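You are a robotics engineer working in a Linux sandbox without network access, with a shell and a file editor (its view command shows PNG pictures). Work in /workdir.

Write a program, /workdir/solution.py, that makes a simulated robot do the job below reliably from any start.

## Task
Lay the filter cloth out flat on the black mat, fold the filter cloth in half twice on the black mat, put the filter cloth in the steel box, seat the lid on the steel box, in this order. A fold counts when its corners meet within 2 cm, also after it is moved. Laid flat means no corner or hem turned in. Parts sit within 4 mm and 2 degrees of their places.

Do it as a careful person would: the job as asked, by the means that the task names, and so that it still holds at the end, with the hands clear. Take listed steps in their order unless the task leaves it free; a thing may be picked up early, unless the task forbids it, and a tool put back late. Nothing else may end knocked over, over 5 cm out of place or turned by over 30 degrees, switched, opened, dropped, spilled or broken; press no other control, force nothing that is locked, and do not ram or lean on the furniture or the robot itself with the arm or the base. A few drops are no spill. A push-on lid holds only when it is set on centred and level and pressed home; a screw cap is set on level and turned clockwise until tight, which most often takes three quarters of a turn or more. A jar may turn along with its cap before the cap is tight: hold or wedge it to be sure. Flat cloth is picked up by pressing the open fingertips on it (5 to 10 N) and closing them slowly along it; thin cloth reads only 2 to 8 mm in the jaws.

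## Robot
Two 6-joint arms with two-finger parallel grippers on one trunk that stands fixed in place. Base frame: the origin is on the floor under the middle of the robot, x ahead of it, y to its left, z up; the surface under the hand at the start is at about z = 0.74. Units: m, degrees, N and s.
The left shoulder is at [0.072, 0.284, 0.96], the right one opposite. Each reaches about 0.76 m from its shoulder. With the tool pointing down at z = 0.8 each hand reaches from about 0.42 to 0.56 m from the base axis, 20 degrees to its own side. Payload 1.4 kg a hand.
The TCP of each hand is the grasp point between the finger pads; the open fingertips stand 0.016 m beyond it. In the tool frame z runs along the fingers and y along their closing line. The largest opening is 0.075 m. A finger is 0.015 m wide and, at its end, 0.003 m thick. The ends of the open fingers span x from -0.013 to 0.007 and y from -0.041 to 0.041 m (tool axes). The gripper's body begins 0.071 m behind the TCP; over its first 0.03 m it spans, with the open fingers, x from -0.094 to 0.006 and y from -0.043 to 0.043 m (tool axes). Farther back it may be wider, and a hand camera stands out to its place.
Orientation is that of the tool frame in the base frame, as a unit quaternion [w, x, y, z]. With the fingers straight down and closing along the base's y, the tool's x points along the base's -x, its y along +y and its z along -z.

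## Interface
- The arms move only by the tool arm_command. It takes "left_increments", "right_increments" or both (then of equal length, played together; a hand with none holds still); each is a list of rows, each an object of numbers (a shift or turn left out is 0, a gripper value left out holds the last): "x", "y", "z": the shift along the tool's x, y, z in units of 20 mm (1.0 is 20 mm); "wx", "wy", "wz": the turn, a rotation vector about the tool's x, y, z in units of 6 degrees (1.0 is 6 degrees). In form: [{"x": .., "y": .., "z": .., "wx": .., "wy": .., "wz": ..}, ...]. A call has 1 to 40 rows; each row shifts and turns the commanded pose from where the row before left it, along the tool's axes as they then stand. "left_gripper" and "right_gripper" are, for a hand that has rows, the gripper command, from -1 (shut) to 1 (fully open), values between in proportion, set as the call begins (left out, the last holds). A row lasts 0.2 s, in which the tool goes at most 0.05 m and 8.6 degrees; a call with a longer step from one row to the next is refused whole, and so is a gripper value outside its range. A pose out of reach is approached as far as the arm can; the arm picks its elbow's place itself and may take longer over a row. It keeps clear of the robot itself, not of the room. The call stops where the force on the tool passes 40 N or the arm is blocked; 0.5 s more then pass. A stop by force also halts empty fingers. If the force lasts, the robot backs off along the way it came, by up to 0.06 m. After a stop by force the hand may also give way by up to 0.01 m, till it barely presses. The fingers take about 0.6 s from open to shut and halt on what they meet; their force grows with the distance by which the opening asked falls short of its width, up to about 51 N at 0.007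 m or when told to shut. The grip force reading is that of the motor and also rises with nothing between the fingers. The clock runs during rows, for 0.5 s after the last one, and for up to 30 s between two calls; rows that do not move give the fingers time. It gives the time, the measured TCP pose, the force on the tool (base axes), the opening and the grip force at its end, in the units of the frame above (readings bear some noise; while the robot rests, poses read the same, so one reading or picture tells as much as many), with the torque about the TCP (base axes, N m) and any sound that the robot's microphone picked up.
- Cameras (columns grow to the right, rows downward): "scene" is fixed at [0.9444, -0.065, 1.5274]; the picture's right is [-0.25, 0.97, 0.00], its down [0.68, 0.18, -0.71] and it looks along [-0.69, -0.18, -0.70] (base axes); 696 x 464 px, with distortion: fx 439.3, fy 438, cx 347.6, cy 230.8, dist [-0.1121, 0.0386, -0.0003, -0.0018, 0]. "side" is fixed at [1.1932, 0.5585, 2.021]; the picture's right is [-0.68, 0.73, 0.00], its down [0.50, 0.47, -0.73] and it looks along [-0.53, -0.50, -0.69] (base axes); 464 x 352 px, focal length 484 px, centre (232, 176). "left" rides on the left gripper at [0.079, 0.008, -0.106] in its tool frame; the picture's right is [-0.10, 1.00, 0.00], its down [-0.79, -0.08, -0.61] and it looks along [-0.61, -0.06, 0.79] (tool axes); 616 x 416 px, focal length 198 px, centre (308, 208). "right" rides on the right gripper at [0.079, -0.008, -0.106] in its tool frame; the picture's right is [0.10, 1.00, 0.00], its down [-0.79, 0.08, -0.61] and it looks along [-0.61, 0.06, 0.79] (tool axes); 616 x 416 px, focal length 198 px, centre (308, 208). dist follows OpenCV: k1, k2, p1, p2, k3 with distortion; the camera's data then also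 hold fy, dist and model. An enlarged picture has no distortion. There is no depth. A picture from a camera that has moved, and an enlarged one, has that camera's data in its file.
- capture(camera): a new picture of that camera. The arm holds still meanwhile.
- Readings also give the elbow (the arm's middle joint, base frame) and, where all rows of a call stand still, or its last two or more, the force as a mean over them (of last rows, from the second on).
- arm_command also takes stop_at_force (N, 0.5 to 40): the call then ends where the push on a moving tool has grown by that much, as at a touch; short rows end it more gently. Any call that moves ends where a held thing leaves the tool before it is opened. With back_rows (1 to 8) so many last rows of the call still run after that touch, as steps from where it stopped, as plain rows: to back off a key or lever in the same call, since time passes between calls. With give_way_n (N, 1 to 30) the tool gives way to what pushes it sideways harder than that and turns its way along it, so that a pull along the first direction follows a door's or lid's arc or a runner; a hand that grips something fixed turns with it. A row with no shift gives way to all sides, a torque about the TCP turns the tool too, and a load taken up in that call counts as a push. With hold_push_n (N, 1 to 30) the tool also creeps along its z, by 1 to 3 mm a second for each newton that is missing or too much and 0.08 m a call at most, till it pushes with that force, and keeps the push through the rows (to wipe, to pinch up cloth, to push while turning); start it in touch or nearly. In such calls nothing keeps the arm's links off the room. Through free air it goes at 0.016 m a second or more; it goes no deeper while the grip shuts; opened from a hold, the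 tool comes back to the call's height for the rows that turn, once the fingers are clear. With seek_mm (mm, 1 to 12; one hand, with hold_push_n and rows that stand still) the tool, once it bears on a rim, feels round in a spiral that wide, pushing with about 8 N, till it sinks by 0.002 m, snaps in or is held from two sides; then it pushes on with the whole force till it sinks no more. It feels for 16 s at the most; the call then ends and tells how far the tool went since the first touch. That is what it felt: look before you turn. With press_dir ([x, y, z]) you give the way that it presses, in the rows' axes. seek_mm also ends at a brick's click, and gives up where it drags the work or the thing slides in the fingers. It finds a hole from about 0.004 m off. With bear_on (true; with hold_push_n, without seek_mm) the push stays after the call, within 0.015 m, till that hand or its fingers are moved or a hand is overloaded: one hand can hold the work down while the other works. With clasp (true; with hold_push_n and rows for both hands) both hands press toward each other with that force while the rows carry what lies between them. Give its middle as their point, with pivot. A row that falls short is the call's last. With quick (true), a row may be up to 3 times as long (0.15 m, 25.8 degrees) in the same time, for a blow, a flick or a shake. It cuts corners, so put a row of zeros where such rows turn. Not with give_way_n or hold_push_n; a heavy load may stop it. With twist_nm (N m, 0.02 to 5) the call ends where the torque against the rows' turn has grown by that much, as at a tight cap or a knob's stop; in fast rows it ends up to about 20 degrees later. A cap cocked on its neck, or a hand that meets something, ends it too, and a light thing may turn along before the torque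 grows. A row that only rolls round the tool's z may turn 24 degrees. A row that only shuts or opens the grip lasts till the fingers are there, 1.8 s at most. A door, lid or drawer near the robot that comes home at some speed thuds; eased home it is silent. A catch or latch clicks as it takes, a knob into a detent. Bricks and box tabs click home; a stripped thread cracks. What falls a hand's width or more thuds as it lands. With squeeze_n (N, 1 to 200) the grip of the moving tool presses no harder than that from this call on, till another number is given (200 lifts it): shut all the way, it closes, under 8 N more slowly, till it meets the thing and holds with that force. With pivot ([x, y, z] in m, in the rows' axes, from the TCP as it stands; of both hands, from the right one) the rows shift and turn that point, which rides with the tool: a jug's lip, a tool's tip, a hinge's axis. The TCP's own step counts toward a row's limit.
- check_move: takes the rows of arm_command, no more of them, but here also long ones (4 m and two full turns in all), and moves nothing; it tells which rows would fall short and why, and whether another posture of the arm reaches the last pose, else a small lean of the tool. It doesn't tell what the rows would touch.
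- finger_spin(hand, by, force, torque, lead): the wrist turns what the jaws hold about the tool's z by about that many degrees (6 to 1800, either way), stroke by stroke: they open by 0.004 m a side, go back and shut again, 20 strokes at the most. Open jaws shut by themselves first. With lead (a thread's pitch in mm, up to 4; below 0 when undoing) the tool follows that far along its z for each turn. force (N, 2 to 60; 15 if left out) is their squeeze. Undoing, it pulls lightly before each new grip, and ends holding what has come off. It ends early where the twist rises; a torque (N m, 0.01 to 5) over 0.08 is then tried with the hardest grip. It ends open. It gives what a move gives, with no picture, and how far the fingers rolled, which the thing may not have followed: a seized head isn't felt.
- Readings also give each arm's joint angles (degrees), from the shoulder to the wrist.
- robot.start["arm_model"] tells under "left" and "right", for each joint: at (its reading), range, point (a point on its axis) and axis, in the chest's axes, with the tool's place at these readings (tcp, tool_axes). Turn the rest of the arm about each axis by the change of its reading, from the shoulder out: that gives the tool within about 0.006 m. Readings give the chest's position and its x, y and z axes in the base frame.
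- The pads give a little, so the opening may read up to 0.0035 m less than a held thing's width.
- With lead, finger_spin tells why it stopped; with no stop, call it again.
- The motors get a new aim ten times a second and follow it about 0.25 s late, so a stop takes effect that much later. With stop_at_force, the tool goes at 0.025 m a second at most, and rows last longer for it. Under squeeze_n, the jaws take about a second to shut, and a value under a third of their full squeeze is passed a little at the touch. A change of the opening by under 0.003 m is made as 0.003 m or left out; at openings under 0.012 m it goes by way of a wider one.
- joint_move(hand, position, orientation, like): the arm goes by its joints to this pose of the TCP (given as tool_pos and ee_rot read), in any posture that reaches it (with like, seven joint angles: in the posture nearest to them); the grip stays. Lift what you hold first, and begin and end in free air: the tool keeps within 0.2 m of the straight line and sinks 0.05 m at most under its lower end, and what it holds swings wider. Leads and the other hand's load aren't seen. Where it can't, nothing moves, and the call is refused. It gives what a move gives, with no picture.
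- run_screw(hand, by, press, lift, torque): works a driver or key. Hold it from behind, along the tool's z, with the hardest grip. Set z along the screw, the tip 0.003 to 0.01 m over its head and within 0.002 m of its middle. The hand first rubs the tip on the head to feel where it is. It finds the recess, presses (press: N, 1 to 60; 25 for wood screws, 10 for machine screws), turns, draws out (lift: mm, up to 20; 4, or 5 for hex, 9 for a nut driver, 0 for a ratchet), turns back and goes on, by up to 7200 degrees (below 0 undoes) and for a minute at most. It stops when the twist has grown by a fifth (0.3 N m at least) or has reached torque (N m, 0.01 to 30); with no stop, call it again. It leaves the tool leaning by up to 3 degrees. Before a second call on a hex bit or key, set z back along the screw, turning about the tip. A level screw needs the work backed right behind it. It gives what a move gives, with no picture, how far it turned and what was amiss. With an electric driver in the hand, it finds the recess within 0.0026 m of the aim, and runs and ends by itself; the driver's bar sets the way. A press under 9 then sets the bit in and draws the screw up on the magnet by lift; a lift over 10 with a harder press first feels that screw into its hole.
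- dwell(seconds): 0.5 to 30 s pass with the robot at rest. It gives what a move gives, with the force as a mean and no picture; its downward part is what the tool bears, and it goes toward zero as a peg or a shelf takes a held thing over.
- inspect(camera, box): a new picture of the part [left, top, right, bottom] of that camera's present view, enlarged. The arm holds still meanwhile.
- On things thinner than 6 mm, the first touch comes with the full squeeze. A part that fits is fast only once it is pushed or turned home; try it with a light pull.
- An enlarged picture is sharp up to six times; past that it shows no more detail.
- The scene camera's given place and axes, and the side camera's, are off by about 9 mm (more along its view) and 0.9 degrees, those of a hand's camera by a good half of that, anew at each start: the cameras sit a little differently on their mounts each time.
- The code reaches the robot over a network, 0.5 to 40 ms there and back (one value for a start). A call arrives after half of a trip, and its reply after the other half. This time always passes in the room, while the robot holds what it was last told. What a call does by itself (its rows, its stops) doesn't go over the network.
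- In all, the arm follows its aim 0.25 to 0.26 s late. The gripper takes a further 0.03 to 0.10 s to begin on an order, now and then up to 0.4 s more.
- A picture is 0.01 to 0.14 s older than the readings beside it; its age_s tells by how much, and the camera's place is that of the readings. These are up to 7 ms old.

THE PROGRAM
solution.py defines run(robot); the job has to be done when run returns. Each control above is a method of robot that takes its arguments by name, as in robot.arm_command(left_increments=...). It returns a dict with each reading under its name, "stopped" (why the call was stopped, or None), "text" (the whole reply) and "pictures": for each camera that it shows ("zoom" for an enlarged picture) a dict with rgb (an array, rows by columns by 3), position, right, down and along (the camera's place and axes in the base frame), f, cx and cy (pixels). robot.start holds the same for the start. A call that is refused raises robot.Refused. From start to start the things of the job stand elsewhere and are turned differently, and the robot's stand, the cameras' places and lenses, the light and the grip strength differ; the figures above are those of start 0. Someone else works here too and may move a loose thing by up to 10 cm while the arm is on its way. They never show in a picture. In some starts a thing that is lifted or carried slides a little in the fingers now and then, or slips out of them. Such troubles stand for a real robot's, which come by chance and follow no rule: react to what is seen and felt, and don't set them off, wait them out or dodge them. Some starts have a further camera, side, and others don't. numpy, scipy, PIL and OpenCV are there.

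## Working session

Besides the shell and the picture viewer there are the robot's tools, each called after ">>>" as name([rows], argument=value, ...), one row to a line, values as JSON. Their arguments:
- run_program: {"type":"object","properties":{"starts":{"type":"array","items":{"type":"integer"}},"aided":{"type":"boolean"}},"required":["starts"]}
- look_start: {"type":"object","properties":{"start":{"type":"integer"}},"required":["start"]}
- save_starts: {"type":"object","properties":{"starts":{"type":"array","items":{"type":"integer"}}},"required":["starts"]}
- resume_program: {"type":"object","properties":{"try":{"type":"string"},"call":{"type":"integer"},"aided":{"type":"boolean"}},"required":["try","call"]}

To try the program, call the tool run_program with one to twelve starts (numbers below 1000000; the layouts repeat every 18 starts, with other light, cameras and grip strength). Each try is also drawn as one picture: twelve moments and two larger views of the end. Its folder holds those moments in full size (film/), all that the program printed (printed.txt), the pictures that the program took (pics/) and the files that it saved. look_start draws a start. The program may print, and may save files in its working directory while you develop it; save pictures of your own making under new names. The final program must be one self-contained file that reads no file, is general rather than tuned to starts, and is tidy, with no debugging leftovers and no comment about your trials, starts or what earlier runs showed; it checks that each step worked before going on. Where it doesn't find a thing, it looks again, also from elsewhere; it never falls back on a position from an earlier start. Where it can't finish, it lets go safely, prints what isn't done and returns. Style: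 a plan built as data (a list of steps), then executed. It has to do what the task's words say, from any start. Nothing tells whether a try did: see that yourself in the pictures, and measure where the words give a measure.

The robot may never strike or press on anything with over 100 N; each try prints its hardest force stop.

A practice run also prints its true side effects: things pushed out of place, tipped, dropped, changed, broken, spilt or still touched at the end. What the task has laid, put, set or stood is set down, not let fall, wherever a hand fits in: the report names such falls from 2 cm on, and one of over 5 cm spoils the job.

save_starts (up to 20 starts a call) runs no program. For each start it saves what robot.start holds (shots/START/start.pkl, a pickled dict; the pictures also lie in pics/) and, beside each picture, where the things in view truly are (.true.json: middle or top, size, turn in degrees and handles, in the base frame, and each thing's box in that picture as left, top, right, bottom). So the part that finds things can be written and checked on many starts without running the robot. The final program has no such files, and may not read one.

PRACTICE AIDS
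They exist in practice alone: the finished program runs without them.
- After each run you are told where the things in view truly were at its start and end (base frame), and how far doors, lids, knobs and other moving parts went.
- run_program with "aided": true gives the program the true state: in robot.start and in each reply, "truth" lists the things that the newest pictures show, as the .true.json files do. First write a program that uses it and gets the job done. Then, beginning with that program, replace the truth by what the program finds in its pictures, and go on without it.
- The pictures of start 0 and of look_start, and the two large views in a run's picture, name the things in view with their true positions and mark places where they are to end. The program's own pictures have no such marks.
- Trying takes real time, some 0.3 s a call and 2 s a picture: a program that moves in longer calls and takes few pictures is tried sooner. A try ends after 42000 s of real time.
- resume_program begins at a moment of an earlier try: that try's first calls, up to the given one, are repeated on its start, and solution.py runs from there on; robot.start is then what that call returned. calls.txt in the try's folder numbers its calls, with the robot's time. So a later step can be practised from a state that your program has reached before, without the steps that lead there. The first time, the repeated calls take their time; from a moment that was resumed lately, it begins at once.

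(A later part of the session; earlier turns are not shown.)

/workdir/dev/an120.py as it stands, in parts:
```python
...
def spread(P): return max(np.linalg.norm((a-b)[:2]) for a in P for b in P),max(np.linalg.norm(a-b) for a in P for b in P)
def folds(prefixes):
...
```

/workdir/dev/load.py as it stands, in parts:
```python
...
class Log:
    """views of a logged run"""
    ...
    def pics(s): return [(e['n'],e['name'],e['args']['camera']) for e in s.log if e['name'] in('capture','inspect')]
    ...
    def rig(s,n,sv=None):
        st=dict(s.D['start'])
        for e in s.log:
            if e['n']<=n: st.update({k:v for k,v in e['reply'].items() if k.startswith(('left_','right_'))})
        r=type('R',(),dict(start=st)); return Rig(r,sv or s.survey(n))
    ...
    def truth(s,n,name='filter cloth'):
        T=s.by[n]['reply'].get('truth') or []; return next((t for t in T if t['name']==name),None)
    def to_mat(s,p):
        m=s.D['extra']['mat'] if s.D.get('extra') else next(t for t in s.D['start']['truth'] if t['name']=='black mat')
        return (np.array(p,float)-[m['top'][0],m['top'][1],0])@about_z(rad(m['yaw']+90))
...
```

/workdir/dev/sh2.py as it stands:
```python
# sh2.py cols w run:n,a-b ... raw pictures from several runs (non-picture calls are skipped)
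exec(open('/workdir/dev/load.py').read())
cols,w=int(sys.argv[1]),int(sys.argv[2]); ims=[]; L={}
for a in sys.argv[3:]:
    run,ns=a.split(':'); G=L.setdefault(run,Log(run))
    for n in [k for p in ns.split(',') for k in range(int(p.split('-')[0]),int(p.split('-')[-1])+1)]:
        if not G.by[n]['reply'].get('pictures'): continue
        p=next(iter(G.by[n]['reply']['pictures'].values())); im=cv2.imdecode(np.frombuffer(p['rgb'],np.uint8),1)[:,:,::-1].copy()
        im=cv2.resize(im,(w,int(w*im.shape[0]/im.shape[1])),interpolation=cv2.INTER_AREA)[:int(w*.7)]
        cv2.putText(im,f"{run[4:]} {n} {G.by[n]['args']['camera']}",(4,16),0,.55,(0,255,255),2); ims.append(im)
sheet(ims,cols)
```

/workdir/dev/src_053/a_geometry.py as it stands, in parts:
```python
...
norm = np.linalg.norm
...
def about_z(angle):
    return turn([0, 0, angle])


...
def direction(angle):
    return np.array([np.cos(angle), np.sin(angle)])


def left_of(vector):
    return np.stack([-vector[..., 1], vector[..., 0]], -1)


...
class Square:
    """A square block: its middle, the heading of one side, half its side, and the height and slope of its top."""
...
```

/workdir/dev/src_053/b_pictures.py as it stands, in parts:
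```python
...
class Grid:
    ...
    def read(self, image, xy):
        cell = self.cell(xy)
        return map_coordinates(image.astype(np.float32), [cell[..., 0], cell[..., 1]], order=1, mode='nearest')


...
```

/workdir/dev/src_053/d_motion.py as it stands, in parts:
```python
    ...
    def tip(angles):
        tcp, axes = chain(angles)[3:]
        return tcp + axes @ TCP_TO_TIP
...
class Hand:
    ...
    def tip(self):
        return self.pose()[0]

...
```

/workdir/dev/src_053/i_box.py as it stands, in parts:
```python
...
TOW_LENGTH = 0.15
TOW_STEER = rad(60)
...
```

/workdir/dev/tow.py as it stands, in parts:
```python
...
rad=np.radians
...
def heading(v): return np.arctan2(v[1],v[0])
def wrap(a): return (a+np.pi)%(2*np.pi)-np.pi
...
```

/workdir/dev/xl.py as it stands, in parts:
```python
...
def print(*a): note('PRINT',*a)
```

```bash
cd /workdir && cat > dev/an130.py <<'E'
# tow stages: offsets of the four tips along the packet's diagonal (outward +) and across
import sys,re,glob,numpy as np
sys.path.insert(0,'/workdir/dev'); from an120 import folds,spread
np.set_printoptions(linewidth=220,precision=0,suppress=True)
A={}
for r in folds(sys.argv[1:]):
    if 'BOX' not in r or 'F2' not in r: continue
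    L=open(f"/workdir/runs/{r['run']}/notes.txt").read().split('\n'); n=int(r['F2n'].split()[0])
    F=np.array(eval(re.search(r'(\[\[.*?\]\])',next(l for l in L if l.startswith(f'[{n} ') and '== area' in l))[1]),float)
    order=[int(np.abs(F-p).sum(1).argmin()) for p in r['F2']]
    def show(tag,P,u):
        u=u/np.linalg.norm(u); Q=P-P.mean(0); v=np.array([-u[1],u[0]])*r['hem']
        print(f"   {tag:6} out",Q[:,:2]@u,'lat',Q[:,:2]@v,'z',P[:,2],'%.0f/%.0f'%spread(P),'at',P.mean(0)[:2]); A.setdefault(tag,[]).append(np.r_[Q[:,:2]@u,Q[:,:2]@v])
    print(r['run'],r['hem']); show('F2',r['F2'],np.array([-1.,r['hem']]))
    for l in L:
        m=re.search(r'snap (tow\S+) pic\d+ (\[\[.*?\]\]).*tips (\[.*?\]) (\[.*?\])',l)
        if m and int(l[1:].split()[0])>n:
            P=np.array(eval(m[2]),float)[order]; show(m[1],P,P.mean(0)[:2]-np.array(eval(m[4]))[:2])
    show('BOX',r['BOX'],np.array([1.,1]))
np.set_printoptions(precision=1)
for k,v in A.items(): print(k,len(v),np.mean(v,0),np.std(v,0))
E
python3 dev/an130.py 053
```

```text
053_start199 1
   F2     out [ 5.  3. -4. -4.] lat [ 3. -2. -3.  2.] z [ 1.  9. 17. 22.] 10/23 at [-126.  140.]
   tow-6  out [ 7.  4. -5. -5.] lat [ 3. -1. -3.  1.] z [ 1. 10. 16. 21.] 13/23 at [ 13. -20.]
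   tow-2  out [-0.  0. -2.  1.] lat [ 2.  1. -2. -1.] z [ 1.  2. 14. 16.] 4/15 at [  32. -160.]
   BOX    out [ 11.   6.  -7. -10.] lat [-1.  0.  2. -1.] z [14. 26. 29. 33.] 21/28 at [ -10. -252.]
053_start200 1
   F2     out [-10.   7.   2.   2.] lat [-2. -3.  4.  2.] z [ 1.  3. 17. 21.] 17/24 at [-210.  129.]
   tow-6  out [-9.  8.  1. -0.] lat [-2. -3.  4.  1.] z [ 1.  3. 17. 21.] 17/22 at [-69. -29.]
   tow-2  out [-13.   5.   3.   4.] lat [-4. -4.  5.  3.] z [ 1.  1. 14. 17.] 18/24 at [  -5. -156.]
   BOX    out [ 8.  7. -7. -9.] lat [ 1.  3. -1. -3.] z [25. 28. 36. 36.] 17/21 at [ -50. -227.]
053_start201 1
   F2     out [ 2. -0. -2. -0.] lat [-3. -3.  1.  5.] z [ 2.  3.  9. 12.] 9/13 at [-212.  130.]
   tow-6  out [ 3. -1. -2. -0.] lat [-3. -3.  1.  5.] z [ 2.  3.  9. 11.] 8/12 at [-66. -16.]
   tow-2  out [ 2. -1. -3.  2.] lat [-2. -3.  1.  4.] z [1. 3. 6. 3.] 8/8 at [  12. -154.]
   BOX    out [ 4.  1. -7.  2.] lat [-1.  2. -2.  1.] z [ 4.  8. 13. 15.] 11/14 at [ -25. -223.]
053_start202 -1
   F2     out [ 1.  1. -1. -1.] lat [ 5. -2. -0. -2.] z [ 3.  3. 14. 15.] 7/14 at [-212.    7.]
   tow-6  out [ 7.  6. -6. -6.] lat [ 2. -2.  2. -3.] z [ 6.  5. 13. 16.] 14/17 at [ 48. -16.]
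   tow-2  out [ 3.  3. -2. -4.] lat [ 12.  -2.  -0. -10.] z [ 1.  1. 10. 12.] 24/26 at [  34. -174.]
   BOX    out [11.  1. -5. -8.] lat [10. -2.  1. -9.] z [ 6. 19. 15. 17.] 27/29 at [ -40. -220.]
053_start203 -1
   F2     out [-10.   2.   4.   4.] lat [ 0. -3.  3. -1.] z [ 1.  1. 13.  6.] 15/19 at [-194.  -42.]
   tow-6  out [-5.  4.  1.  1.] lat [ 1. -4.  3.  1.] z [ 1.  5. 17.  9.] 10/17 at [ -2. -25.]
   tow-2  out [-7.  2.  5.  0.] lat [ 3. -3. -0.  0.] z [ 1.  2. 14.  7.] 13/18 at [   4. -166.]
   BOX    out [ 6.  1. -5. -2.] lat [ 1. -2.  6. -5.] z [12. 13. 19. 18.] 12/14 at [ -47. -222.]
053_start205 -1
   F2     out [-1.  1.  6. -7.] lat [-1. -4.  4.  1.] z [ 1.  7.  9. 15.] 14/16 at [-142.  -51.]
   tow-6  out [ 1.  1.  3. -5.] lat [ 0. -2.  3. -1.] z [1. 4. 5. 8.] 9/10 at [ 48. -24.]
   tow-2  out [-1.  2.  4. -5.] lat [ 5. -2.  1. -4.] z [ 1.  4.  7. 12.] 11/15 at [  20. -162.]
   BOX    out [ 3.  2.  2. -7.] lat [ 1.  2.  3. -5.] z [ 6. 20. 22. 20.] 12/18 at [ -44. -219.]
053_start206 -1
   F2     out [-1. -4.  8. -3.] lat [ 2.  3. -3. -2.] z [ 1.  3.  1. 10.] 14/14 at [-194.  -61.]
   tow-6  out [ 3. -1.  4. -6.] lat [ 1.  3. -0. -4.] z [1. 3. 2. 9.] 11/13 at [ 10. -24.]
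   tow-2  out [ 2.  1.  3. -6.] lat [ 2.  3.  0. -5.] z [1. 3. 2. 7.] 11/12 at [  16. -168.]
   BOX    out [ 2.  4.  2. -8.] lat [ 1.  3.  2. -5.] z [22. 24. 28. 27.] 14/14 at [ -47. -228.]
053_start207 -1
   F2     out [-8.  5. -1.  4.] lat [ 3. -2.  2. -3.] z [ 1.  8. 16. 16.] 14/20 at [-206.  -57.]
   tow-6  out [-2.  8. -4. -1.] lat [ 2. -0.  2. -4.] z [ 1.  9. 15. 15.] 13/15 at [  8. -42.]
   tow-2  out [-6.  8. -1. -1.] lat [ 5.  2. -0. -7.] z [ 1.  6. 17. 12.] 15/18 at [  11. -169.]
   BOX    out [ 13.   4. -10.  -8.] lat [ 4.  2.  1. -7.] z [24. 29. 26. 30.] 24/25 at [ -56. -224.]
053_start208 -1
   F2     out [-5. -4.  3.  6.] lat [ 2. -4.  1.  0.] z [ 1.  8.  1. 12.] 11/15 at [-148.  -55.]
   BOX    out [-3. -6.  1.  7.] lat [ 0. -1.  2. -1.] z [ 1.  7.  1. 10.] 13/13 at [ 76. -28.]
053_start209 1
   F2     out [-2. -3.  0.  5.] lat [ 0. -7.  9. -3.] z [ 1.  2. 10.  8.] 17/18 at [-126.   74.]
   tow-6  out [-1. -2. -1.  4.] lat [ 1. -7.  9. -3.] z [ 1.  2. 10.  8.] 16/17 at [-11. -19.]
   tow-2  out [-4. -2.  1.  5.] lat [ 3. -6.  7. -5.] z [ 1.  2. 11.  3.] 13/16 at [  26. -157.]
   BOX    out [ 2.  1. -9.  5.] lat [-1. -2.  4. -1.] z [ 3.  5. 21. 15.] 15/22 at [ -15. -225.]
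053_start210 -1
   F2     out [-2.  4.  4. -6.] lat [12.  1. -8. -5.] z [1. 1. 6. 9.] 21/21 at [-186.  -45.]
   tow-6  out [ 6.  3. -1. -8.] lat [ 8.  3. -5. -5.] z [ 1.  3.  9. 10.] 19/21 at [ 12. -19.]
   tow-2  out [ 4.  3. -1. -6.] lat [11.  3. -5. -8.] z [ 1.  3.  6. 11.] 21/23 at [  30. -160.]
   BOX    out [  8.   5.  -3. -10.] lat [ 7.  4. -3. -8.] z [ 3.  7. 12. 17.] 23/27 at [ -32. -219.]
F2 11 [-2.9  1.1  1.8  0.   1.9 -2.3  1.  -0.6] [4.8 3.4 3.4 4.3 3.9 2.5 4.2 2.8]
tow-6 10 [ 0.8  2.9 -1.  -2.7  1.4 -1.6  1.5 -1.3] [4.9 3.4 3.4 3.8 2.7 2.7 3.5 2.8]
tow-2 10 [-2.   2.2  0.8 -1.   3.6 -1.   0.8 -3.4] [5.2 2.8 2.8 3.9 4.8 2.9 3.2 4.6]
BOX 11 [ 6.   2.3 -4.2 -4.1  2.1  0.7  1.3 -4.1] [4.8 3.2 4.1 5.9 3.4 2.1 2.4 3.1]
```

```bash
cd /workdir && python3 - <<'E'
import pickle,glob,collections,os
for r in sorted(glob.glob('runs/053*')):
    D=pickle.load(open(r+'/log.pkl','rb'))
    c=collections.Counter(e['name'] for e in D['log']); dev=sum(1 for e in D['log'] if e['name']=='inspect' and e['args']['box'] in([238,140,378,234],[218,120,398,242]))
    print(r,dict(c),'dev insp',dev,'t',max(e['reply'].get('time_s',0) for e in D['log']),os.popen(f'date -r {r}/log.pkl +%T').read().strip(), 'pics in arm_command',sum(len(e['reply'].get('pictures',{})) for e in D['log'] if e['name']=='arm_command'))
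E
```

```text
runs/053_start199 {'arm_command': 260, 'capture': 106, 'inspect': 227, 'joint_move': 1} dev insp 34 t 571.4 23:03:46 pics in arm_command 0
runs/053_start200 {'arm_command': 311, 'capture': 99, 'inspect': 309, 'joint_move': 6} dev insp 76 t 761.2 23:35:17 pics in arm_command 0
runs/053_start201 {'arm_command': 172, 'capture': 65, 'inspect': 136, 'joint_move': 3} dev insp 33 t 428.8 22:53:27 pics in arm_command 0
runs/053_start202 {'arm_command': 202, 'capture': 73, 'inspect': 147, 'joint_move': 2} dev insp 39 t 479.6 23:01:53 pics in arm_command 0
runs/053_start203 {'arm_command': 152, 'capture': 59, 'inspect': 120, 'joint_move': 1} dev insp 25 t 363.7 22:46:59 pics in arm_command 0
runs/053_start204 {'arm_command': 335, 'capture': 100, 'inspect': 226, 'dwell': 7} dev insp 75 t 767.7 23:39:31 pics in arm_command 0
runs/053_start205 {'arm_command': 147, 'capture': 59, 'inspect': 120, 'joint_move': 1} dev insp 25 t 350.9 22:48:27 pics in arm_command 0
runs/053_start206 {'arm_command': 235, 'capture': 95, 'inspect': 169, 'joint_move': 2} dev insp 46 t 555.5 23:08:27 pics in arm_command 0
runs/053_start207 {'arm_command': 237, 'capture': 83, 'inspect': 239, 'joint_move': 2} dev insp 54 t 584.0 23:12:18 pics in arm_command 0
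runs/053_start208 {'arm_command': 294, 'capture': 91, 'inspect': 235, 'joint_move': 2, 'dwell': 1} dev insp 81 t 746.4 23:39:16 pics in arm_command 0
runs/053_start209 {'arm_command': 225, 'capture': 86, 'inspect': 157, 'joint_move': 1, 'dwell': 2} dev insp 33 t 499.6 22:56:52 pics in arm_command 0
runs/053_start210 {'arm_command': 279, 'capture': 89, 'inspect': 169, 'joint_move': 3} dev insp 62 t 662.8 23:28:25 pics in arm_command 0
```

```bash
cd /workdir && cat dev/tow.py | head -40; cat > dev/an131.py <<'E'
# tow: planned and true lie, end position in the box frame
exec(open('/workdir/dev/load.py').read())
import re
sys.path.insert(0,'/workdir/dev'); from an120 import folds
np.set_printoptions(precision=0)
for r in folds(sys.argv[1:]):
    if 'BOX' not in r or 'F2' not in r: continue
    T=open(f"/workdir/runs/{r['run']}/notes.txt").read().split('\n'); M=Log(r['run']); n=int(r['BOXn'].split()[0])
    stops=[l for l in T if '  stop ' in l]; k=int(stops[0][1:].split()[0])
    B0=next(t for m in range(k,0,-1) if (t:=M.truth(m,'steel box'))); B=next(t for m in range(n,0,-1) if (t:=M.truth(m,'steel box')))
    c=M.to_mat(B['centre'])[:2]*1e3; c0=M.to_mat(B0['centre'])[:2]*1e3; yaw=wrap(rad(B['yaw']-M.D['extra']['mat']['yaw']),np.pi/2); R=about_z(yaw)[:2,:2]
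    out=[]
    for l in T:
        m=re.search(r'snap (tow\S+) pic\d+ (\[\[.*?\]\]).*tips (\[.*?\]) (\[.*?\])',l)
        if m:
            P=np.array(eval(m[2]),float).mean(0); h=np.array(eval(m[4])); out.append(f"{m[1]} lie {np.degrees(heading((h-P)[:2])):.0f} len {norm(h-P):.0f} plan {stops[int(m[1][3:])-1].split('facing')[1].split()[0]}")
    last=[e for e in M.log if e['n']>k and e['name']=='arm_command']; e=next(e for e in last if 'right_gripper' in e['args']); tip=M.rig(e['n']-1).right.tip*1e3
    P=r['BOX'].mean(0)
    print(r['run'],r['hem'],f'yaw {np.degrees(yaw):.0f}',*out,'| hand',(tip[:2]-c)@R,f'z{tip[2]-742:.0f}','tail',(P[:2]-c)@R,f'z{P[2]:.0f} rot {np.degrees(wrap(heading((P[:2]-tip[:2])@R)-np.pi/4)):.0f} len {norm(P[:2]-tip[:2]):.0f} box moved',c-c0)
E
python3 dev/an131.py 053
```

```text
import numpy as np
from numpy.linalg import norm
rad=np.radians
def direction(a): return np.array([np.cos(a),np.sin(a)])
def heading(v): return np.arctan2(v[1],v[0])
def wrap(a): return (a+np.pi)%(2*np.pi)-np.pi
def left_of(v): return np.array([-v[1],v[0]])
def towing(xy,lie,middle,way,end=.095,L=.15,lim=65,look=.06,over=.5):
    out=[]
    while (along:=(xy-middle)@way)<end and len(out)<200:
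        tail=(xy-L*direction(lie)-middle)@left_of(way)
        aside=-over*tail*np.clip((end-along-look)/.1,0,1)
        target=middle+min(along+look,end+.01)*way+aside*left_of(way)
        steer=np.clip(wrap(heading(target-xy)-lie),-rad(lim),rad(lim))
        xy,lie=xy+.01*direction(lie+steer),lie+np.sin(steer)*.01/L
        out.append((*xy,np.degrees(lie),np.degrees(steer)))
    return np.array(out)
if __name__=='__main__':
  for K,l in(((-.01,.1),45),((-.01,-.01),-45),((-.06,.1),45),((-.06,-.01),-45)):
    for over in(0,.3,.6):
        P=towing(np.array(K),rad(l),np.array([-.1,-.317]),direction(rad(-135)),over=over)
        print(K,over,len(P),'maxx %.3f'%P[:,0].max(),'end',P[-1].round(3))
        if over==.3: print(P[::6].round(3).tolist())
053_start199 1 yaw 0 tow-6 lie -75 len 187 plan -83 tow-2 lie -127 len 209 plan -128 | hand [-64. -66.] z21 tail [90. 65.] z26 rot -5 len 202 box moved [0. 0.]
053_start200 1 yaw 0 tow-6 lie -61 len 181 plan -64 tow-2 lie -115 len 197 plan -121 | hand [-66. -67.] z14 tail [51. 92.] z31 rot 9 len 198 box moved [0. 0.]
053_start201 1 yaw 0 tow-6 lie -63 len 189 plan -64 tow-2 lie -119 len 202 plan -120 | hand [-66. -64.] z14 tail [75. 94.] z10 rot 3 len 212 box moved [0. 0.]
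053_start202 -1 yaw 0 tow-6 lie -84 len 189 plan -99 tow-2 lie -131 len 197 plan -131 | hand [-66. -65.] z14 tail [60. 97.] z14 rot 7 len 205 box moved [0. 0.]
053_start203 -1 yaw 0 tow-6 lie -72 len 189 plan -89 tow-2 lie -121 len 190 plan -129 | hand [-68. -67.] z13 tail [53. 96.] z16 rot 8 len 203 box moved [0. 0.]
053_start205 -1 yaw 0 tow-6 lie -83 len 193 plan -100 tow-2 lie -126 len 200 plan -132 | hand [-69. -66.] z10 tail [55. 98.] z17 rot 8 len 206 box moved [0. 0.]
053_start206 -1 yaw 1 tow-6 lie -77 len 198 plan -92 tow-2 lie -124 len 202 plan -129 | hand [-67. -66.] z14 tail [58. 99.] z25 rot 8 len 207 box moved [0. 0.]
053_start207 -1 yaw 0 tow-6 lie -70 len 174 plan -83 tow-2 lie -123 len 188 plan -128 | hand [-69. -65.] z12 tail [45. 92.] z27 rot 9 len 194 box moved [0. 0.]
053_start208 -1 yaw 1 | hand [152. 176.] z7 tail [181. 288.] z5 rot 31 len 116 box moved [0. 0.]
053_start209 1 yaw 0 tow-6 lie -70 len 188 plan -74 tow-2 lie -124 len 207 plan -125 | hand [-62. -66.] z14 tail [85. 92.] z11 rot 2 len 215 box moved [0. 0.]
053_start210 -1 yaw 0 tow-6 lie -72 len 198 plan -91 tow-2 lie -126 len 201 plan -129 | hand [-63. -65.] z15 tail [68. 98.] z10 rot 6 len 210 box moved [0. 0.]
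```

```bash
cd /workdir && cat > dev/an132.py <<'E'
import re,glob,numpy as np,sys
sys.path.insert(0,'/workdir/dev'); from tow import *
END={199:-5,200:9,201:3,202:7,203:8,205:8,206:8,207:9,209:2,210:6}
def sim(P,lie,L):
    out=[]
    for a,b in zip(P,P[1:]):
        n=20
        for _ in range(n): lie+=np.sin(heading(b-a)-lie)*norm(b-a)/n/L
        out.append(np.degrees(lie))
    return out
for s in END:
    T=open(f'/workdir/runs/053_start{s}/notes.txt').read().split('\n'); k=[i for i,l in enumerate(T) if '  stop ' in l]
    pr=[l for l in T[:k[0]] if 'press r' in l][-1]; m=re.search(r'\[ *(\S+) +(\S+)\] in \S+ face (\S+)',pr); lie=rad(float(m[3]))
    P=np.array([np.array([float(m[1]),float(m[2])])-20*direction(lie)]+[eval(re.search(r'stop (\[.*?\])',T[i])[1])[:2] for i in k])
    obs=[]
    for l in T:
        m=re.search(r'snap (tow\S+) pic\d+ (\[\[.*?\]\]).*tips (\[.*?\]) (\[.*?\])',l)
        if m: obs.append(round(np.degrees(heading((np.array(eval(m[4]))-np.array(eval(m[2]),float).mean(0))[:2]))))
    print(s,round(np.degrees(lie)),'obs',obs,-135+END[s],*[(L,np.round(np.array(sim(P,lie,L))[[-7,-3,-1]]).astype(int).tolist()) for L in(130,150,170,190)])
E
python3 dev/an132.py; grep -n "class Square" -A28 src/*.py | cut -d- -f3- | head -50
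```

```text
199 -46 obs [-75, -127] -140 (130, [-73, -124, -134]) (150, [-71, -120, -131]) (170, [-69, -115, -127]) (190, [-67, -111, -124])
200 -44 obs [-61, -115] -126 (130, [-60, -113, -130]) (150, [-58, -108, -126]) (170, [-57, -103, -121]) (190, [-56, -99, -117])
201 -43 obs [-63, -119] -132 (130, [-59, -112, -130]) (150, [-58, -107, -125]) (170, [-57, -102, -121]) (190, [-56, -98, -117])
202 45 obs [-84, -131] -128 (130, [-89, -130, -136]) (150, [-81, -125, -132]) (170, [-74, -119, -128]) (190, [-67, -113, -124])
203 44 obs [-72, -121] -127 (130, [-79, -128, -135]) (150, [-71, -121, -131]) (170, [-63, -114, -126]) (190, [-56, -106, -121])
205 45 obs [-83, -126] -127 (130, [-90, -132, -136]) (150, [-80, -126, -133]) (170, [-71, -119, -128]) (190, [-62, -111, -122])
206 47 obs [-77, -124] -127 (130, [-81, -128, -135]) (150, [-73, -122, -131]) (170, [-65, -115, -126]) (190, [-57, -107, -120])
207 47 obs [-70, -123] -126 (130, [-73, -126, -135]) (150, [-65, -119, -130]) (170, [-57, -111, -125]) (190, [-50, -103, -119])
209 -44 obs [-70, -124] -133 (130, [-64, -120, -133]) (150, [-62, -115, -129]) (170, [-61, -110, -125]) (190, [-59, -106, -121])
210 45 obs [-72, -126] -129 (130, [-80, -128, -135]) (150, [-72, -122, -131]) (170, [-64, -115, -126]) (190, [-57, -107, -121])
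src/a_geometry.py:77:class Square:
    """A square block: its middle, the heading of one side, half its side, and the height and slope of its top."""

    def __init__(self, middle, yaw, half, height=0.0, slope=(0.0, 0.0)):
        self.middle, self.yaw, self.half, self.height = np.array(middle[:2]), wrap(yaw, np.pi / 2), half, height
        self.slope = np.array(slope)

    def top(self, xy):
        """The points of its top's plane over these places."""
        return np.concatenate([xy, MAT_Z + self.height + (xy - self.middle) @ self.slope[:, None]], -1)

    def local(self, points):
        return (np.asarray(points)[..., :2] - self.middle) @ about_z(self.yaw)[:2, :2]

    def corners(self):
        return self.middle + self.half * np.array([[1, 1], [-1, 1], [-1, -1], [1, -1]]) @ about_z(-self.yaw)[:2, :2]

    def outside(self, points):
        """How far the points lie outside the square, seen from above; negative inside."""
        beyond = np.abs(self.local(points)) - self.half
        return norm(np.maximum(beyond, 0), axis=-1) + np.minimum(beyond.max(-1), 0)

    def gaps(self, balls):
        """How far each ball (x, y, z, radius) is from the walls."""
        return np.hypot(self.outside(balls), np.maximum(balls[:, 2] - MAT_Z - self.height, 0)) - balls[:, 3]


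# ---------------------------------------------------------------- arm kinematics
```

```bash
cd /workdir && cat > /tmp/t.py <<'E'
exec(open('/workdir/dev/load.py').read())
np.set_printoptions(precision=0)
def towing(xy, lie, box, way, over, end, ramp=.1, look=.06,aside=0.005):
    stops, across = [], left_of(way); goal=box.middle+end*way+aside*across
    while (along := (xy - goal) @ way) < 0 and len(stops) < 240:
        off, tail = abs((xy - goal) @ across), (xy - TOW_LENGTH * direction(lie) - goal) @ across
        ahead = min(along + look, 0.01 if off < 0.05+.02*over else -0.2 - off / 2)
        target = goal + ahead * way - over * tail * np.clip((-look - along) / ramp, 0, 1) * across
        steer = np.clip(wrap(heading(target - xy) - lie), -TOW_STEER, TOW_STEER)
        xy, lie = xy + 0.005 * direction(lie + steer), lie + np.sin(steer) * 0.005 / TOW_LENGTH
        stops.append((*xy*1e3,along*1e3+end*1e3,(xy-goal)@across*1e3,np.degrees(lie),np.degrees(steer)))
    return np.array(stops[::-10][::-1])
box=Square((-.1,-.317),0,.103,.048); way=direction(rad(-135))
for K,l in(((-.065,.0),-44),((-.055,.085),45),((.0,.1),45)):
  for over in(.4,1,2):
    P=towing(np.array(K),rad(l),box,way,over,.105); print(K,over,len(P),'maxx',P[:,0].max().round(),[tuple(int(v) for v in p) for p in P[-7:]])
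E
python3 /tmp/t.py
```

```text
(-0.065, 0.0) 0.4 11 maxx 27.0 [(27, -191, -182, -3, -62, -24), (17, -239, -142, 23, -72, -42), (-11, -280, -93, 31, -86, -47), (-48, -313, -43, 28, -100, -43), (-90, -340, 5, 18, -112, -35), (-132, -368, 54, 8, -122, -22), (-172, -398, 103, 0, -128, -16)]
(-0.065, 0.0) 1 12 maxx 65.0 [(64, -226, -184, 47, -61, -31), (43, -270, -139, 64, -75, -57), (4, -301, -89, 58, -91, -57), (-38, -325, -41, 44, -106, -49), (-84, -345, 4, 26, -120, -36), (-128, -369, 52, 12, -128, -19), (-170, -397, 101, 1, -133, -13)]
(-0.065, 0.0) 2 13 maxx 96.0 [(87, -268, -171, 93, -67, -59), (52, -304, -121, 93, -83, -59), (8, -328, -73, 79, -100, -59), (-40, -338, -30, 52, -116, -59), (-89, -345, 8, 22, -130, -34), (-133, -369, 55, 8, -136, -7), (-173, -398, 104, 0, -138, -5)]
(-0.055, 0.085) 0.4 14 maxx 99.0 [(62, -213, -192, 36, -72, -59), (25, -248, -142, 35, -88, -53), (-13, -278, -93, 29, -102, -41), (-53, -308, -43, 21, -113, -32), (-94, -337, 5, 12, -122, -23), (-134, -367, 55, 5, -128, -13), (-173, -398, 104, 0, -131, -9)]
(-0.055, 0.085) 1 15 maxx 132.0 [(83, -246, -184, 74, -79, -59), (41, -273, -135, 64, -95, -59), (-5, -290, -90, 43, -111, -49), (-51, -310, -43, 24, -123, -31), (-94, -334, 4, 11, -131, -16), (-134, -365, 53, 4, -134, -5), (-172, -397, 103, 0, -135, -3)]
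(-0.055, 0.085) 2 16 maxx 163.0 [(84, -281, -160, 100, -91, -59), (38, -300, -114, 80, -107, -59), (-11, -304, -75, 48, -124, -59), (-60, -300, -43, 11, -139, -38), (-106, -319, 1, -8, -144, 2), (-139, -355, 50, -5, -140, 12), (-171, -394, 100, 0, -137, 8)]
(0.0, 0.1) 0.4 15 maxx 139.0 [(64, -216, -192, 40, -86, -59), (23, -244, -143, 31, -101, -44), (-17, -273, -93, 22, -113, -31), (-57, -303, -44, 15, -121, -22), (-97, -333, 5, 8, -127, -14), (-136, -365, 54, 3, -131, -7), (-173, -398, 104, 0, -133, -5)]
(0.0, 0.1) 1 15 maxx 169.0 [(81, -242, -185, 70, -93, -59), (34, -258, -140, 48, -110, -57), (-12, -275, -95, 26, -123, -35), (-57, -298, -48, 11, -131, -18), (-97, -327, 0, 3, -135, -5), (-134, -360, 50, 1, -135, 0), (-171, -395, 100, 0, -135, 0)]
(0.0, 0.1) 2 17 maxx 200.0 [(66, -272, -153, 81, -109, -59), (16, -274, -115, 47, -126, -59), (-32, -268, -85, 8, -141, -41), (-80, -280, -44, -17, -148, -1), (-114, -316, 5, -15, -143, 18), (-143, -357, 54, -7, -138, 11), (-174, -396, 103, 0, -135, 8)]
```

```bash
cd /workdir; ls -ld --time-style=+%d_%T runs/* | awk '{print $6,$7}' | awk '{split($2,a,"_"); if (a[1]!=p) print; p=a[1]}' | tail -32; sed -n '/#### fold the cloth in half 1/,$p' runs/053_start204/notes.txt | grep -v "boxed\|shape\|quad\|miss\|TIP\|drawn" | cut -c1-190 | head -75
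```

```text
29_07:05:36 runs/022_start1
29_07:05:36 runs/023_start2
29_07:05:36 runs/024_start1
29_07:05:39 runs/025_start17
29_07:06:18 runs/026_start1
29_07:06:18 runs/027_start1
29_07:06:18 runs/028_start2
29_07:06:18 runs/029_start1
29_07:06:29 runs/030_start1
29_07:06:46 runs/031_start10
29_07:06:46 runs/032_start12
29_07:06:47 runs/033_start19
29_07:06:56 runs/034_start37
29_09:04:30 runs/035_start55
29_10:44:48 runs/036_start73
29_11:55:21 runs/037_start100
29_13:25:10 runs/038_start110
29_14:50:03 runs/039_start127
29_16:28:30 runs/040_start145
29_17:35:37 runs/041_start163
29_18:39:09 runs/042_start139
29_18:51:36 runs/043_start139
29_18:59:22 runs/044_start139
29_19:05:18 runs/045_start139
29_19:18:58 runs/046_start139
29_19:29:57 runs/047_start139
29_19:43:39 runs/048_start139
29_19:59:04 runs/049_start139
29_21:35:18 runs/050_start181
29_21:43:40 runs/051_start139
29_21:52:48 runs/052_start139
29_23:04:20 runs/053_start199
[185 194s] #### fold the cloth in half 1
[185 194s]   limp True True hem -1 plans 1
[191 208s]    line l [4, -2]
[195 213s]    line l [-4, 3]
[199 217s]    line l [-1, -5]
[203 221s]    line l [3, -1]
[203 221s] press l [199.  28.] in -87 face 3 tilt 36 z-2 off -1,-1 F10 step 0.0 |
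[205 226s]   swept w22 lag -2 z-1.8
[213 239s]    line r [1, -6]
[217 242s]    line r [2, 2]
[221 246s]    line r [0, -1]
[221 246s] press r [-127.   16.] in 93 face 3 tilt 6 z0 off 1,-1 F14 step 0.0 |
[223 251s]   swept w22 lag -1 z0.3
[226 257s]   span [291, 306]
[228 257s]    hanging tips z [162, 172] span 0.302 w [22, 22] corners(fwd,left,z) [[-11, 163, 12], [7, 162, 15], [-16, -153, 28], [7, -150, 17]] D [18, 26, 312, 313, 316, 317]
[231 262s]    laid tips z [10, 8] span 0.300 w [22, 22] corners(fwd,left,z) [[-147, 169, 5], [-142, 171, 2], [-152, -153, 3], [-147, -151, 17]] D [6, 15, 320, 322, 322, 324]
[235 267s]   snap prestroke pic235 [[-118, -58, 5], [201, -52, 17], [203, -57, 3], [-121, -54, 2]] at [-83, 43] tilt 0
[251 281s] == area 0.0522 open 0.510 top 0.760 [[-120, -54, 5], [200, -52, 18], [202, -58, 3], [-121, -54, 2]] D [3, 16, 320, 321, 322, 323]
[251 281s] #### fold the cloth in half again 1
[251 281s] fold plan 2.808 [-105, 79] [-113, -37]
[262 298s] press l [212. 102.] in -134 face -44 tilt 28 z-1 off 3,-3 F10 step 2.4 | press r [219. -48.] in 136 face 46 tilt 42 z3 off 3,3 F8 step 2.4 |
[266 302s]   swept w22 lag 2 z-0.4 w20 lag 0 z5.0
[270 304s]    held Scoop l sw0 op40 st2.4 ld8 sl0.85 | w22 z9 pinch 32 tool [[-72, -80, 40], [-85, -88, 69]]
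[271 304s]    held Scoop r sw0 op40 st2.4 ld8 sl0.85 | w20 z13 pinch 34 tool [[9, -4, -18], [27, -31, -14]]
[279 314s] press r [209. -57.] in 136 face 46 tilt 40 z4 off -0,7 F9 step 3.4 |
[282 318s]   swept w15 lag 13 z5.2
[285 319s]    held Scoop r sw0 op40 st3.4 ld8 sl0.85 | w15 z45 pinch 21 tool [[2, -4, -11], [43, -21, 13]]
[293 334s] press r [210. -57.] in 136 face 46 tilt 38 z2 off 3,3 F8 step 1.7 |
[296 338s]   swept w20 lag -1 z4.5
[299 339s]    held Scoop r sw0 op40 st1.7 ld8 sl0.85 | w20 z12 pinch 35 tool [[-2, -3, -10], [14, -29, -6]]
[302 343s] PRINT fold the cloth in half again: the corners cannot be taken
[311 349s] == area 0.0513 open 0.500 top 0.757 [[-101, -70, 1], [203, -46, 15], [200, -60, 1], [-121, -53, 1]] D [20, 26, 301, 305, 321, 324]
[311 349s] #### fold the cloth in half again 2
[311 349s] fold plan 3.021 [-101, 75] [-111, -56]
[322 366s] press l [216.  98.] in -133 face -43 tilt 30 z-2 off 0,-4 F6 step 2.4 | press r [215. -46.] in 137 face 47 tilt 40 z2 off -2,-1 F8 step 2.4 |
[326 369s]   swept w24 lag -1 z-1.2 w20 lag 5 z5.0
[330 370s]    held Scoop l sw0 op40 st2.4 ld8 sl0.85 | w24 z10 pinch 35 tool [[-59, -82, 40], [-73, -82, 64]]
[331 370s]    held Scoop r sw0 op40 st2.4 ld8 sl0.85 | w20 z32 pinch 29 tool [[41, 0, -19], [51, -25, -13]]
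[342 384s] press r [213. -53.] in 137 face 47 tilt 42 z2 off -4,1 F7 step 3.4 |
[345 388s]   swept w20 lag 10 z5.4
[348 389s]    held Scoop r sw0 op40 st3.4 ld8 sl0.85 | w20 z19 pinch 24 tool [[6, -3, -20], [29, -21, -9]]
[356 399s] press r [214. -53.] in 137 face 47 tilt 40 z3 off 3,2 F8 step 1.7 |
[359 403s]   swept w20 lag 0 z5.1
[362 404s]    held Scoop r sw0 op40 st1.7 ld8 sl0.85 | w20 z10 pinch 34 tool [[11, -3, -21], [20, -30, -12]]
[365 408s] PRINT fold the cloth in half again: the corners cannot be taken
[374 415s] == area 0.0494 open 0.490 top 0.766 [[-103, -71, 2], [188, -51, 21], [200, -62, 1], [-121, -53, 1]] D [25, 26, 292, 303, 310, 321]
[374 415s] #### fold the cloth in half again 3
[374 415s] fold plan 2.881 [-102, 74] [-111, -56]
[378 422s] aim failed
[378 422s] PRINT fold the cloth in half again: the corners cannot be taken
[387 428s] == area 0.0494 open 0.490 top 0.766 [[-103, -71, 2], [188, -51, 21], [200, -62, 1], [-121, -53, 1]] D [25, 26, 292, 303, 310, 321]
[387 428s] #### spread the cloth out 4
[387 428s] hem cost 6.005
[393 438s] press l [-116.   96.] in -44 face 46 tilt 0 z-3 off -5,0 F6 step 1.3 | press r [201. -58.] in 136 face 46 tilt 36 z2 off 2,5 F8 step 1.3 |
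[397 442s]   swept w27 lag 6 z-2.3 w25 lag 0 z3.8
[399 443s]    held Scoop l sw0 op34 st1.3 ld0 sl0.85 | w27 z15 pinch 22 tool [[106, -74, 21]]
[400 443s]    held Scoop r sw0 op34 st1.3 ld0 sl0.85 | w25 z11 pinch 28 tool [[11, -5, 1]]
[404 453s] taut 0.349 flips [np.True_, np.False_] [-91, -91]
[407 458s]    laid l w25 z15 pinch 22 tool [[30, 107, 57]] r w25 z18 pinch 28 tool [[4, 0, 1]]
[416 466s] == area 0.0325 open 0.340 top 0.771 [[4, 99, 3], [-115, -151, 18], [-118, -152, 2], [12, 120, 15]] D [16, 25, 277, 279, 299, 302]
[416 466s] #### spread the cloth out 5
[421 476s] press l [ 23. -92.] in 158 face 68 tilt 0 z-4 off 3,-3 F8 step 1.3 |
[424 479s]   swept w25 lag 3 z-2.0
[426 480s]    held Scoop l sw0 op34 st1.3 ld0 sl0.85 | w25 z9 pinch 25 tool [[108, 71, -3]]
[437 499s] == area 0.0218 open 0.260 top 0.787 [[125, 12, 4], [3, 145, 8], [-20, 145, 1], [109, -2, 1]] D [21, 24, 181, 181, 196, 197]
[437 499s] #### spread the cloth out 6
[444 510s] press l [ 51. -56.] in 86 face -4 tilt 10 z-4 off 3,3 F9 step 1.3 |
[447 513s]   swept w28 lag 2 z-1.1
[449 514s]    held Scoop l sw0 op34 st1.3 ld0 sl0.85 | w28 z16 pinch 26 tool [[-46, 34, 26]]
[460 531s] == area 0.0295 open 0.320 top 0.790 [[29, 113, 7], [90, -17, 1], [32, -66, 1], [-11, 113, 16]] D [41, 76, 144, 165, 179, 185]
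[460 531s] #### spread the cloth out 7
[460 531s] hem cost 4.134
[466 540s] press l [-86. 225.] in -46 face 44 tilt 0 z-2 off -1,-2 F6 step 1.3 | press r [ 32. -65.] in 115 face 25 tilt 0 z-2 off -1,4 F10 step 1.3 |
[470 544s]   swept w28 lag 9 z-2.9 w20 lag 4 z-1.1
[472 545s]    held Scoop l sw0 op34 st1.3 ld0 sl0.85 | w28 z15 pinch 19 tool [[19, -99, 4]]
```

```bash
cd /workdir && python3 - <<'E'
exec(open('dev/load.py').read())
L=Log('053_start204'); print([(n,k[0],c[0:2]) for n,k,c in L.pics() if 240<n<345])
E
python3 dev/sh2.py 4 480 053_start204:246,247,254,263,265,268,270,275,280,283,294,297
```

```text
[(246, 'c', 'le'), (247, 'c', 'ri'), (248, 'i', 'sc'), (249, 'i', 'si'), (250, 'i', 'sc'), (251, 'i', 'si'), (253, 'c', 'le'), (255, 'c', 'le'), (256, 'c', 'ri'), (263, 'i', 'le'), (264, 'i', 'ri'), (267, 'i', 'le'), (268, 'i', 'ri'), (270, 'i', 'le'), (271, 'i', 'ri'), (276, 'c', 'ri'), (280, 'i', 'ri'), (283, 'i', 'ri'), (285, 'i', 'ri'), (290, 'c', 'ri'), (294, 'i', 'ri'), (297, 'i', 'ri'), (299, 'i', 'ri'), (306, 'c', 'le'), (307, 'c', 'ri'), (308, 'i', 'sc'), (309, 'i', 'si'), (310, 'i', 'sc'), (311, 'i', 'si'), (313, 'c', 'le'), (315, 'c', 'le'), (316, 'c', 'ri'), (323, 'i', 'le'), (324, 'i', 'ri'), (327, 'i', 'le'), (328, 'i', 'ri'), (330, 'i', 'le'), (331, 'i', 'ri'), (336, 'c', 'ri'), (343, 'i', 'ri')]
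```

```bash
cd /workdir && python3 dev/sh2.py 4 480 053_start204:250,256,264,268,271,276,280,283,290,294,297,299
```

```text
(no output)
```

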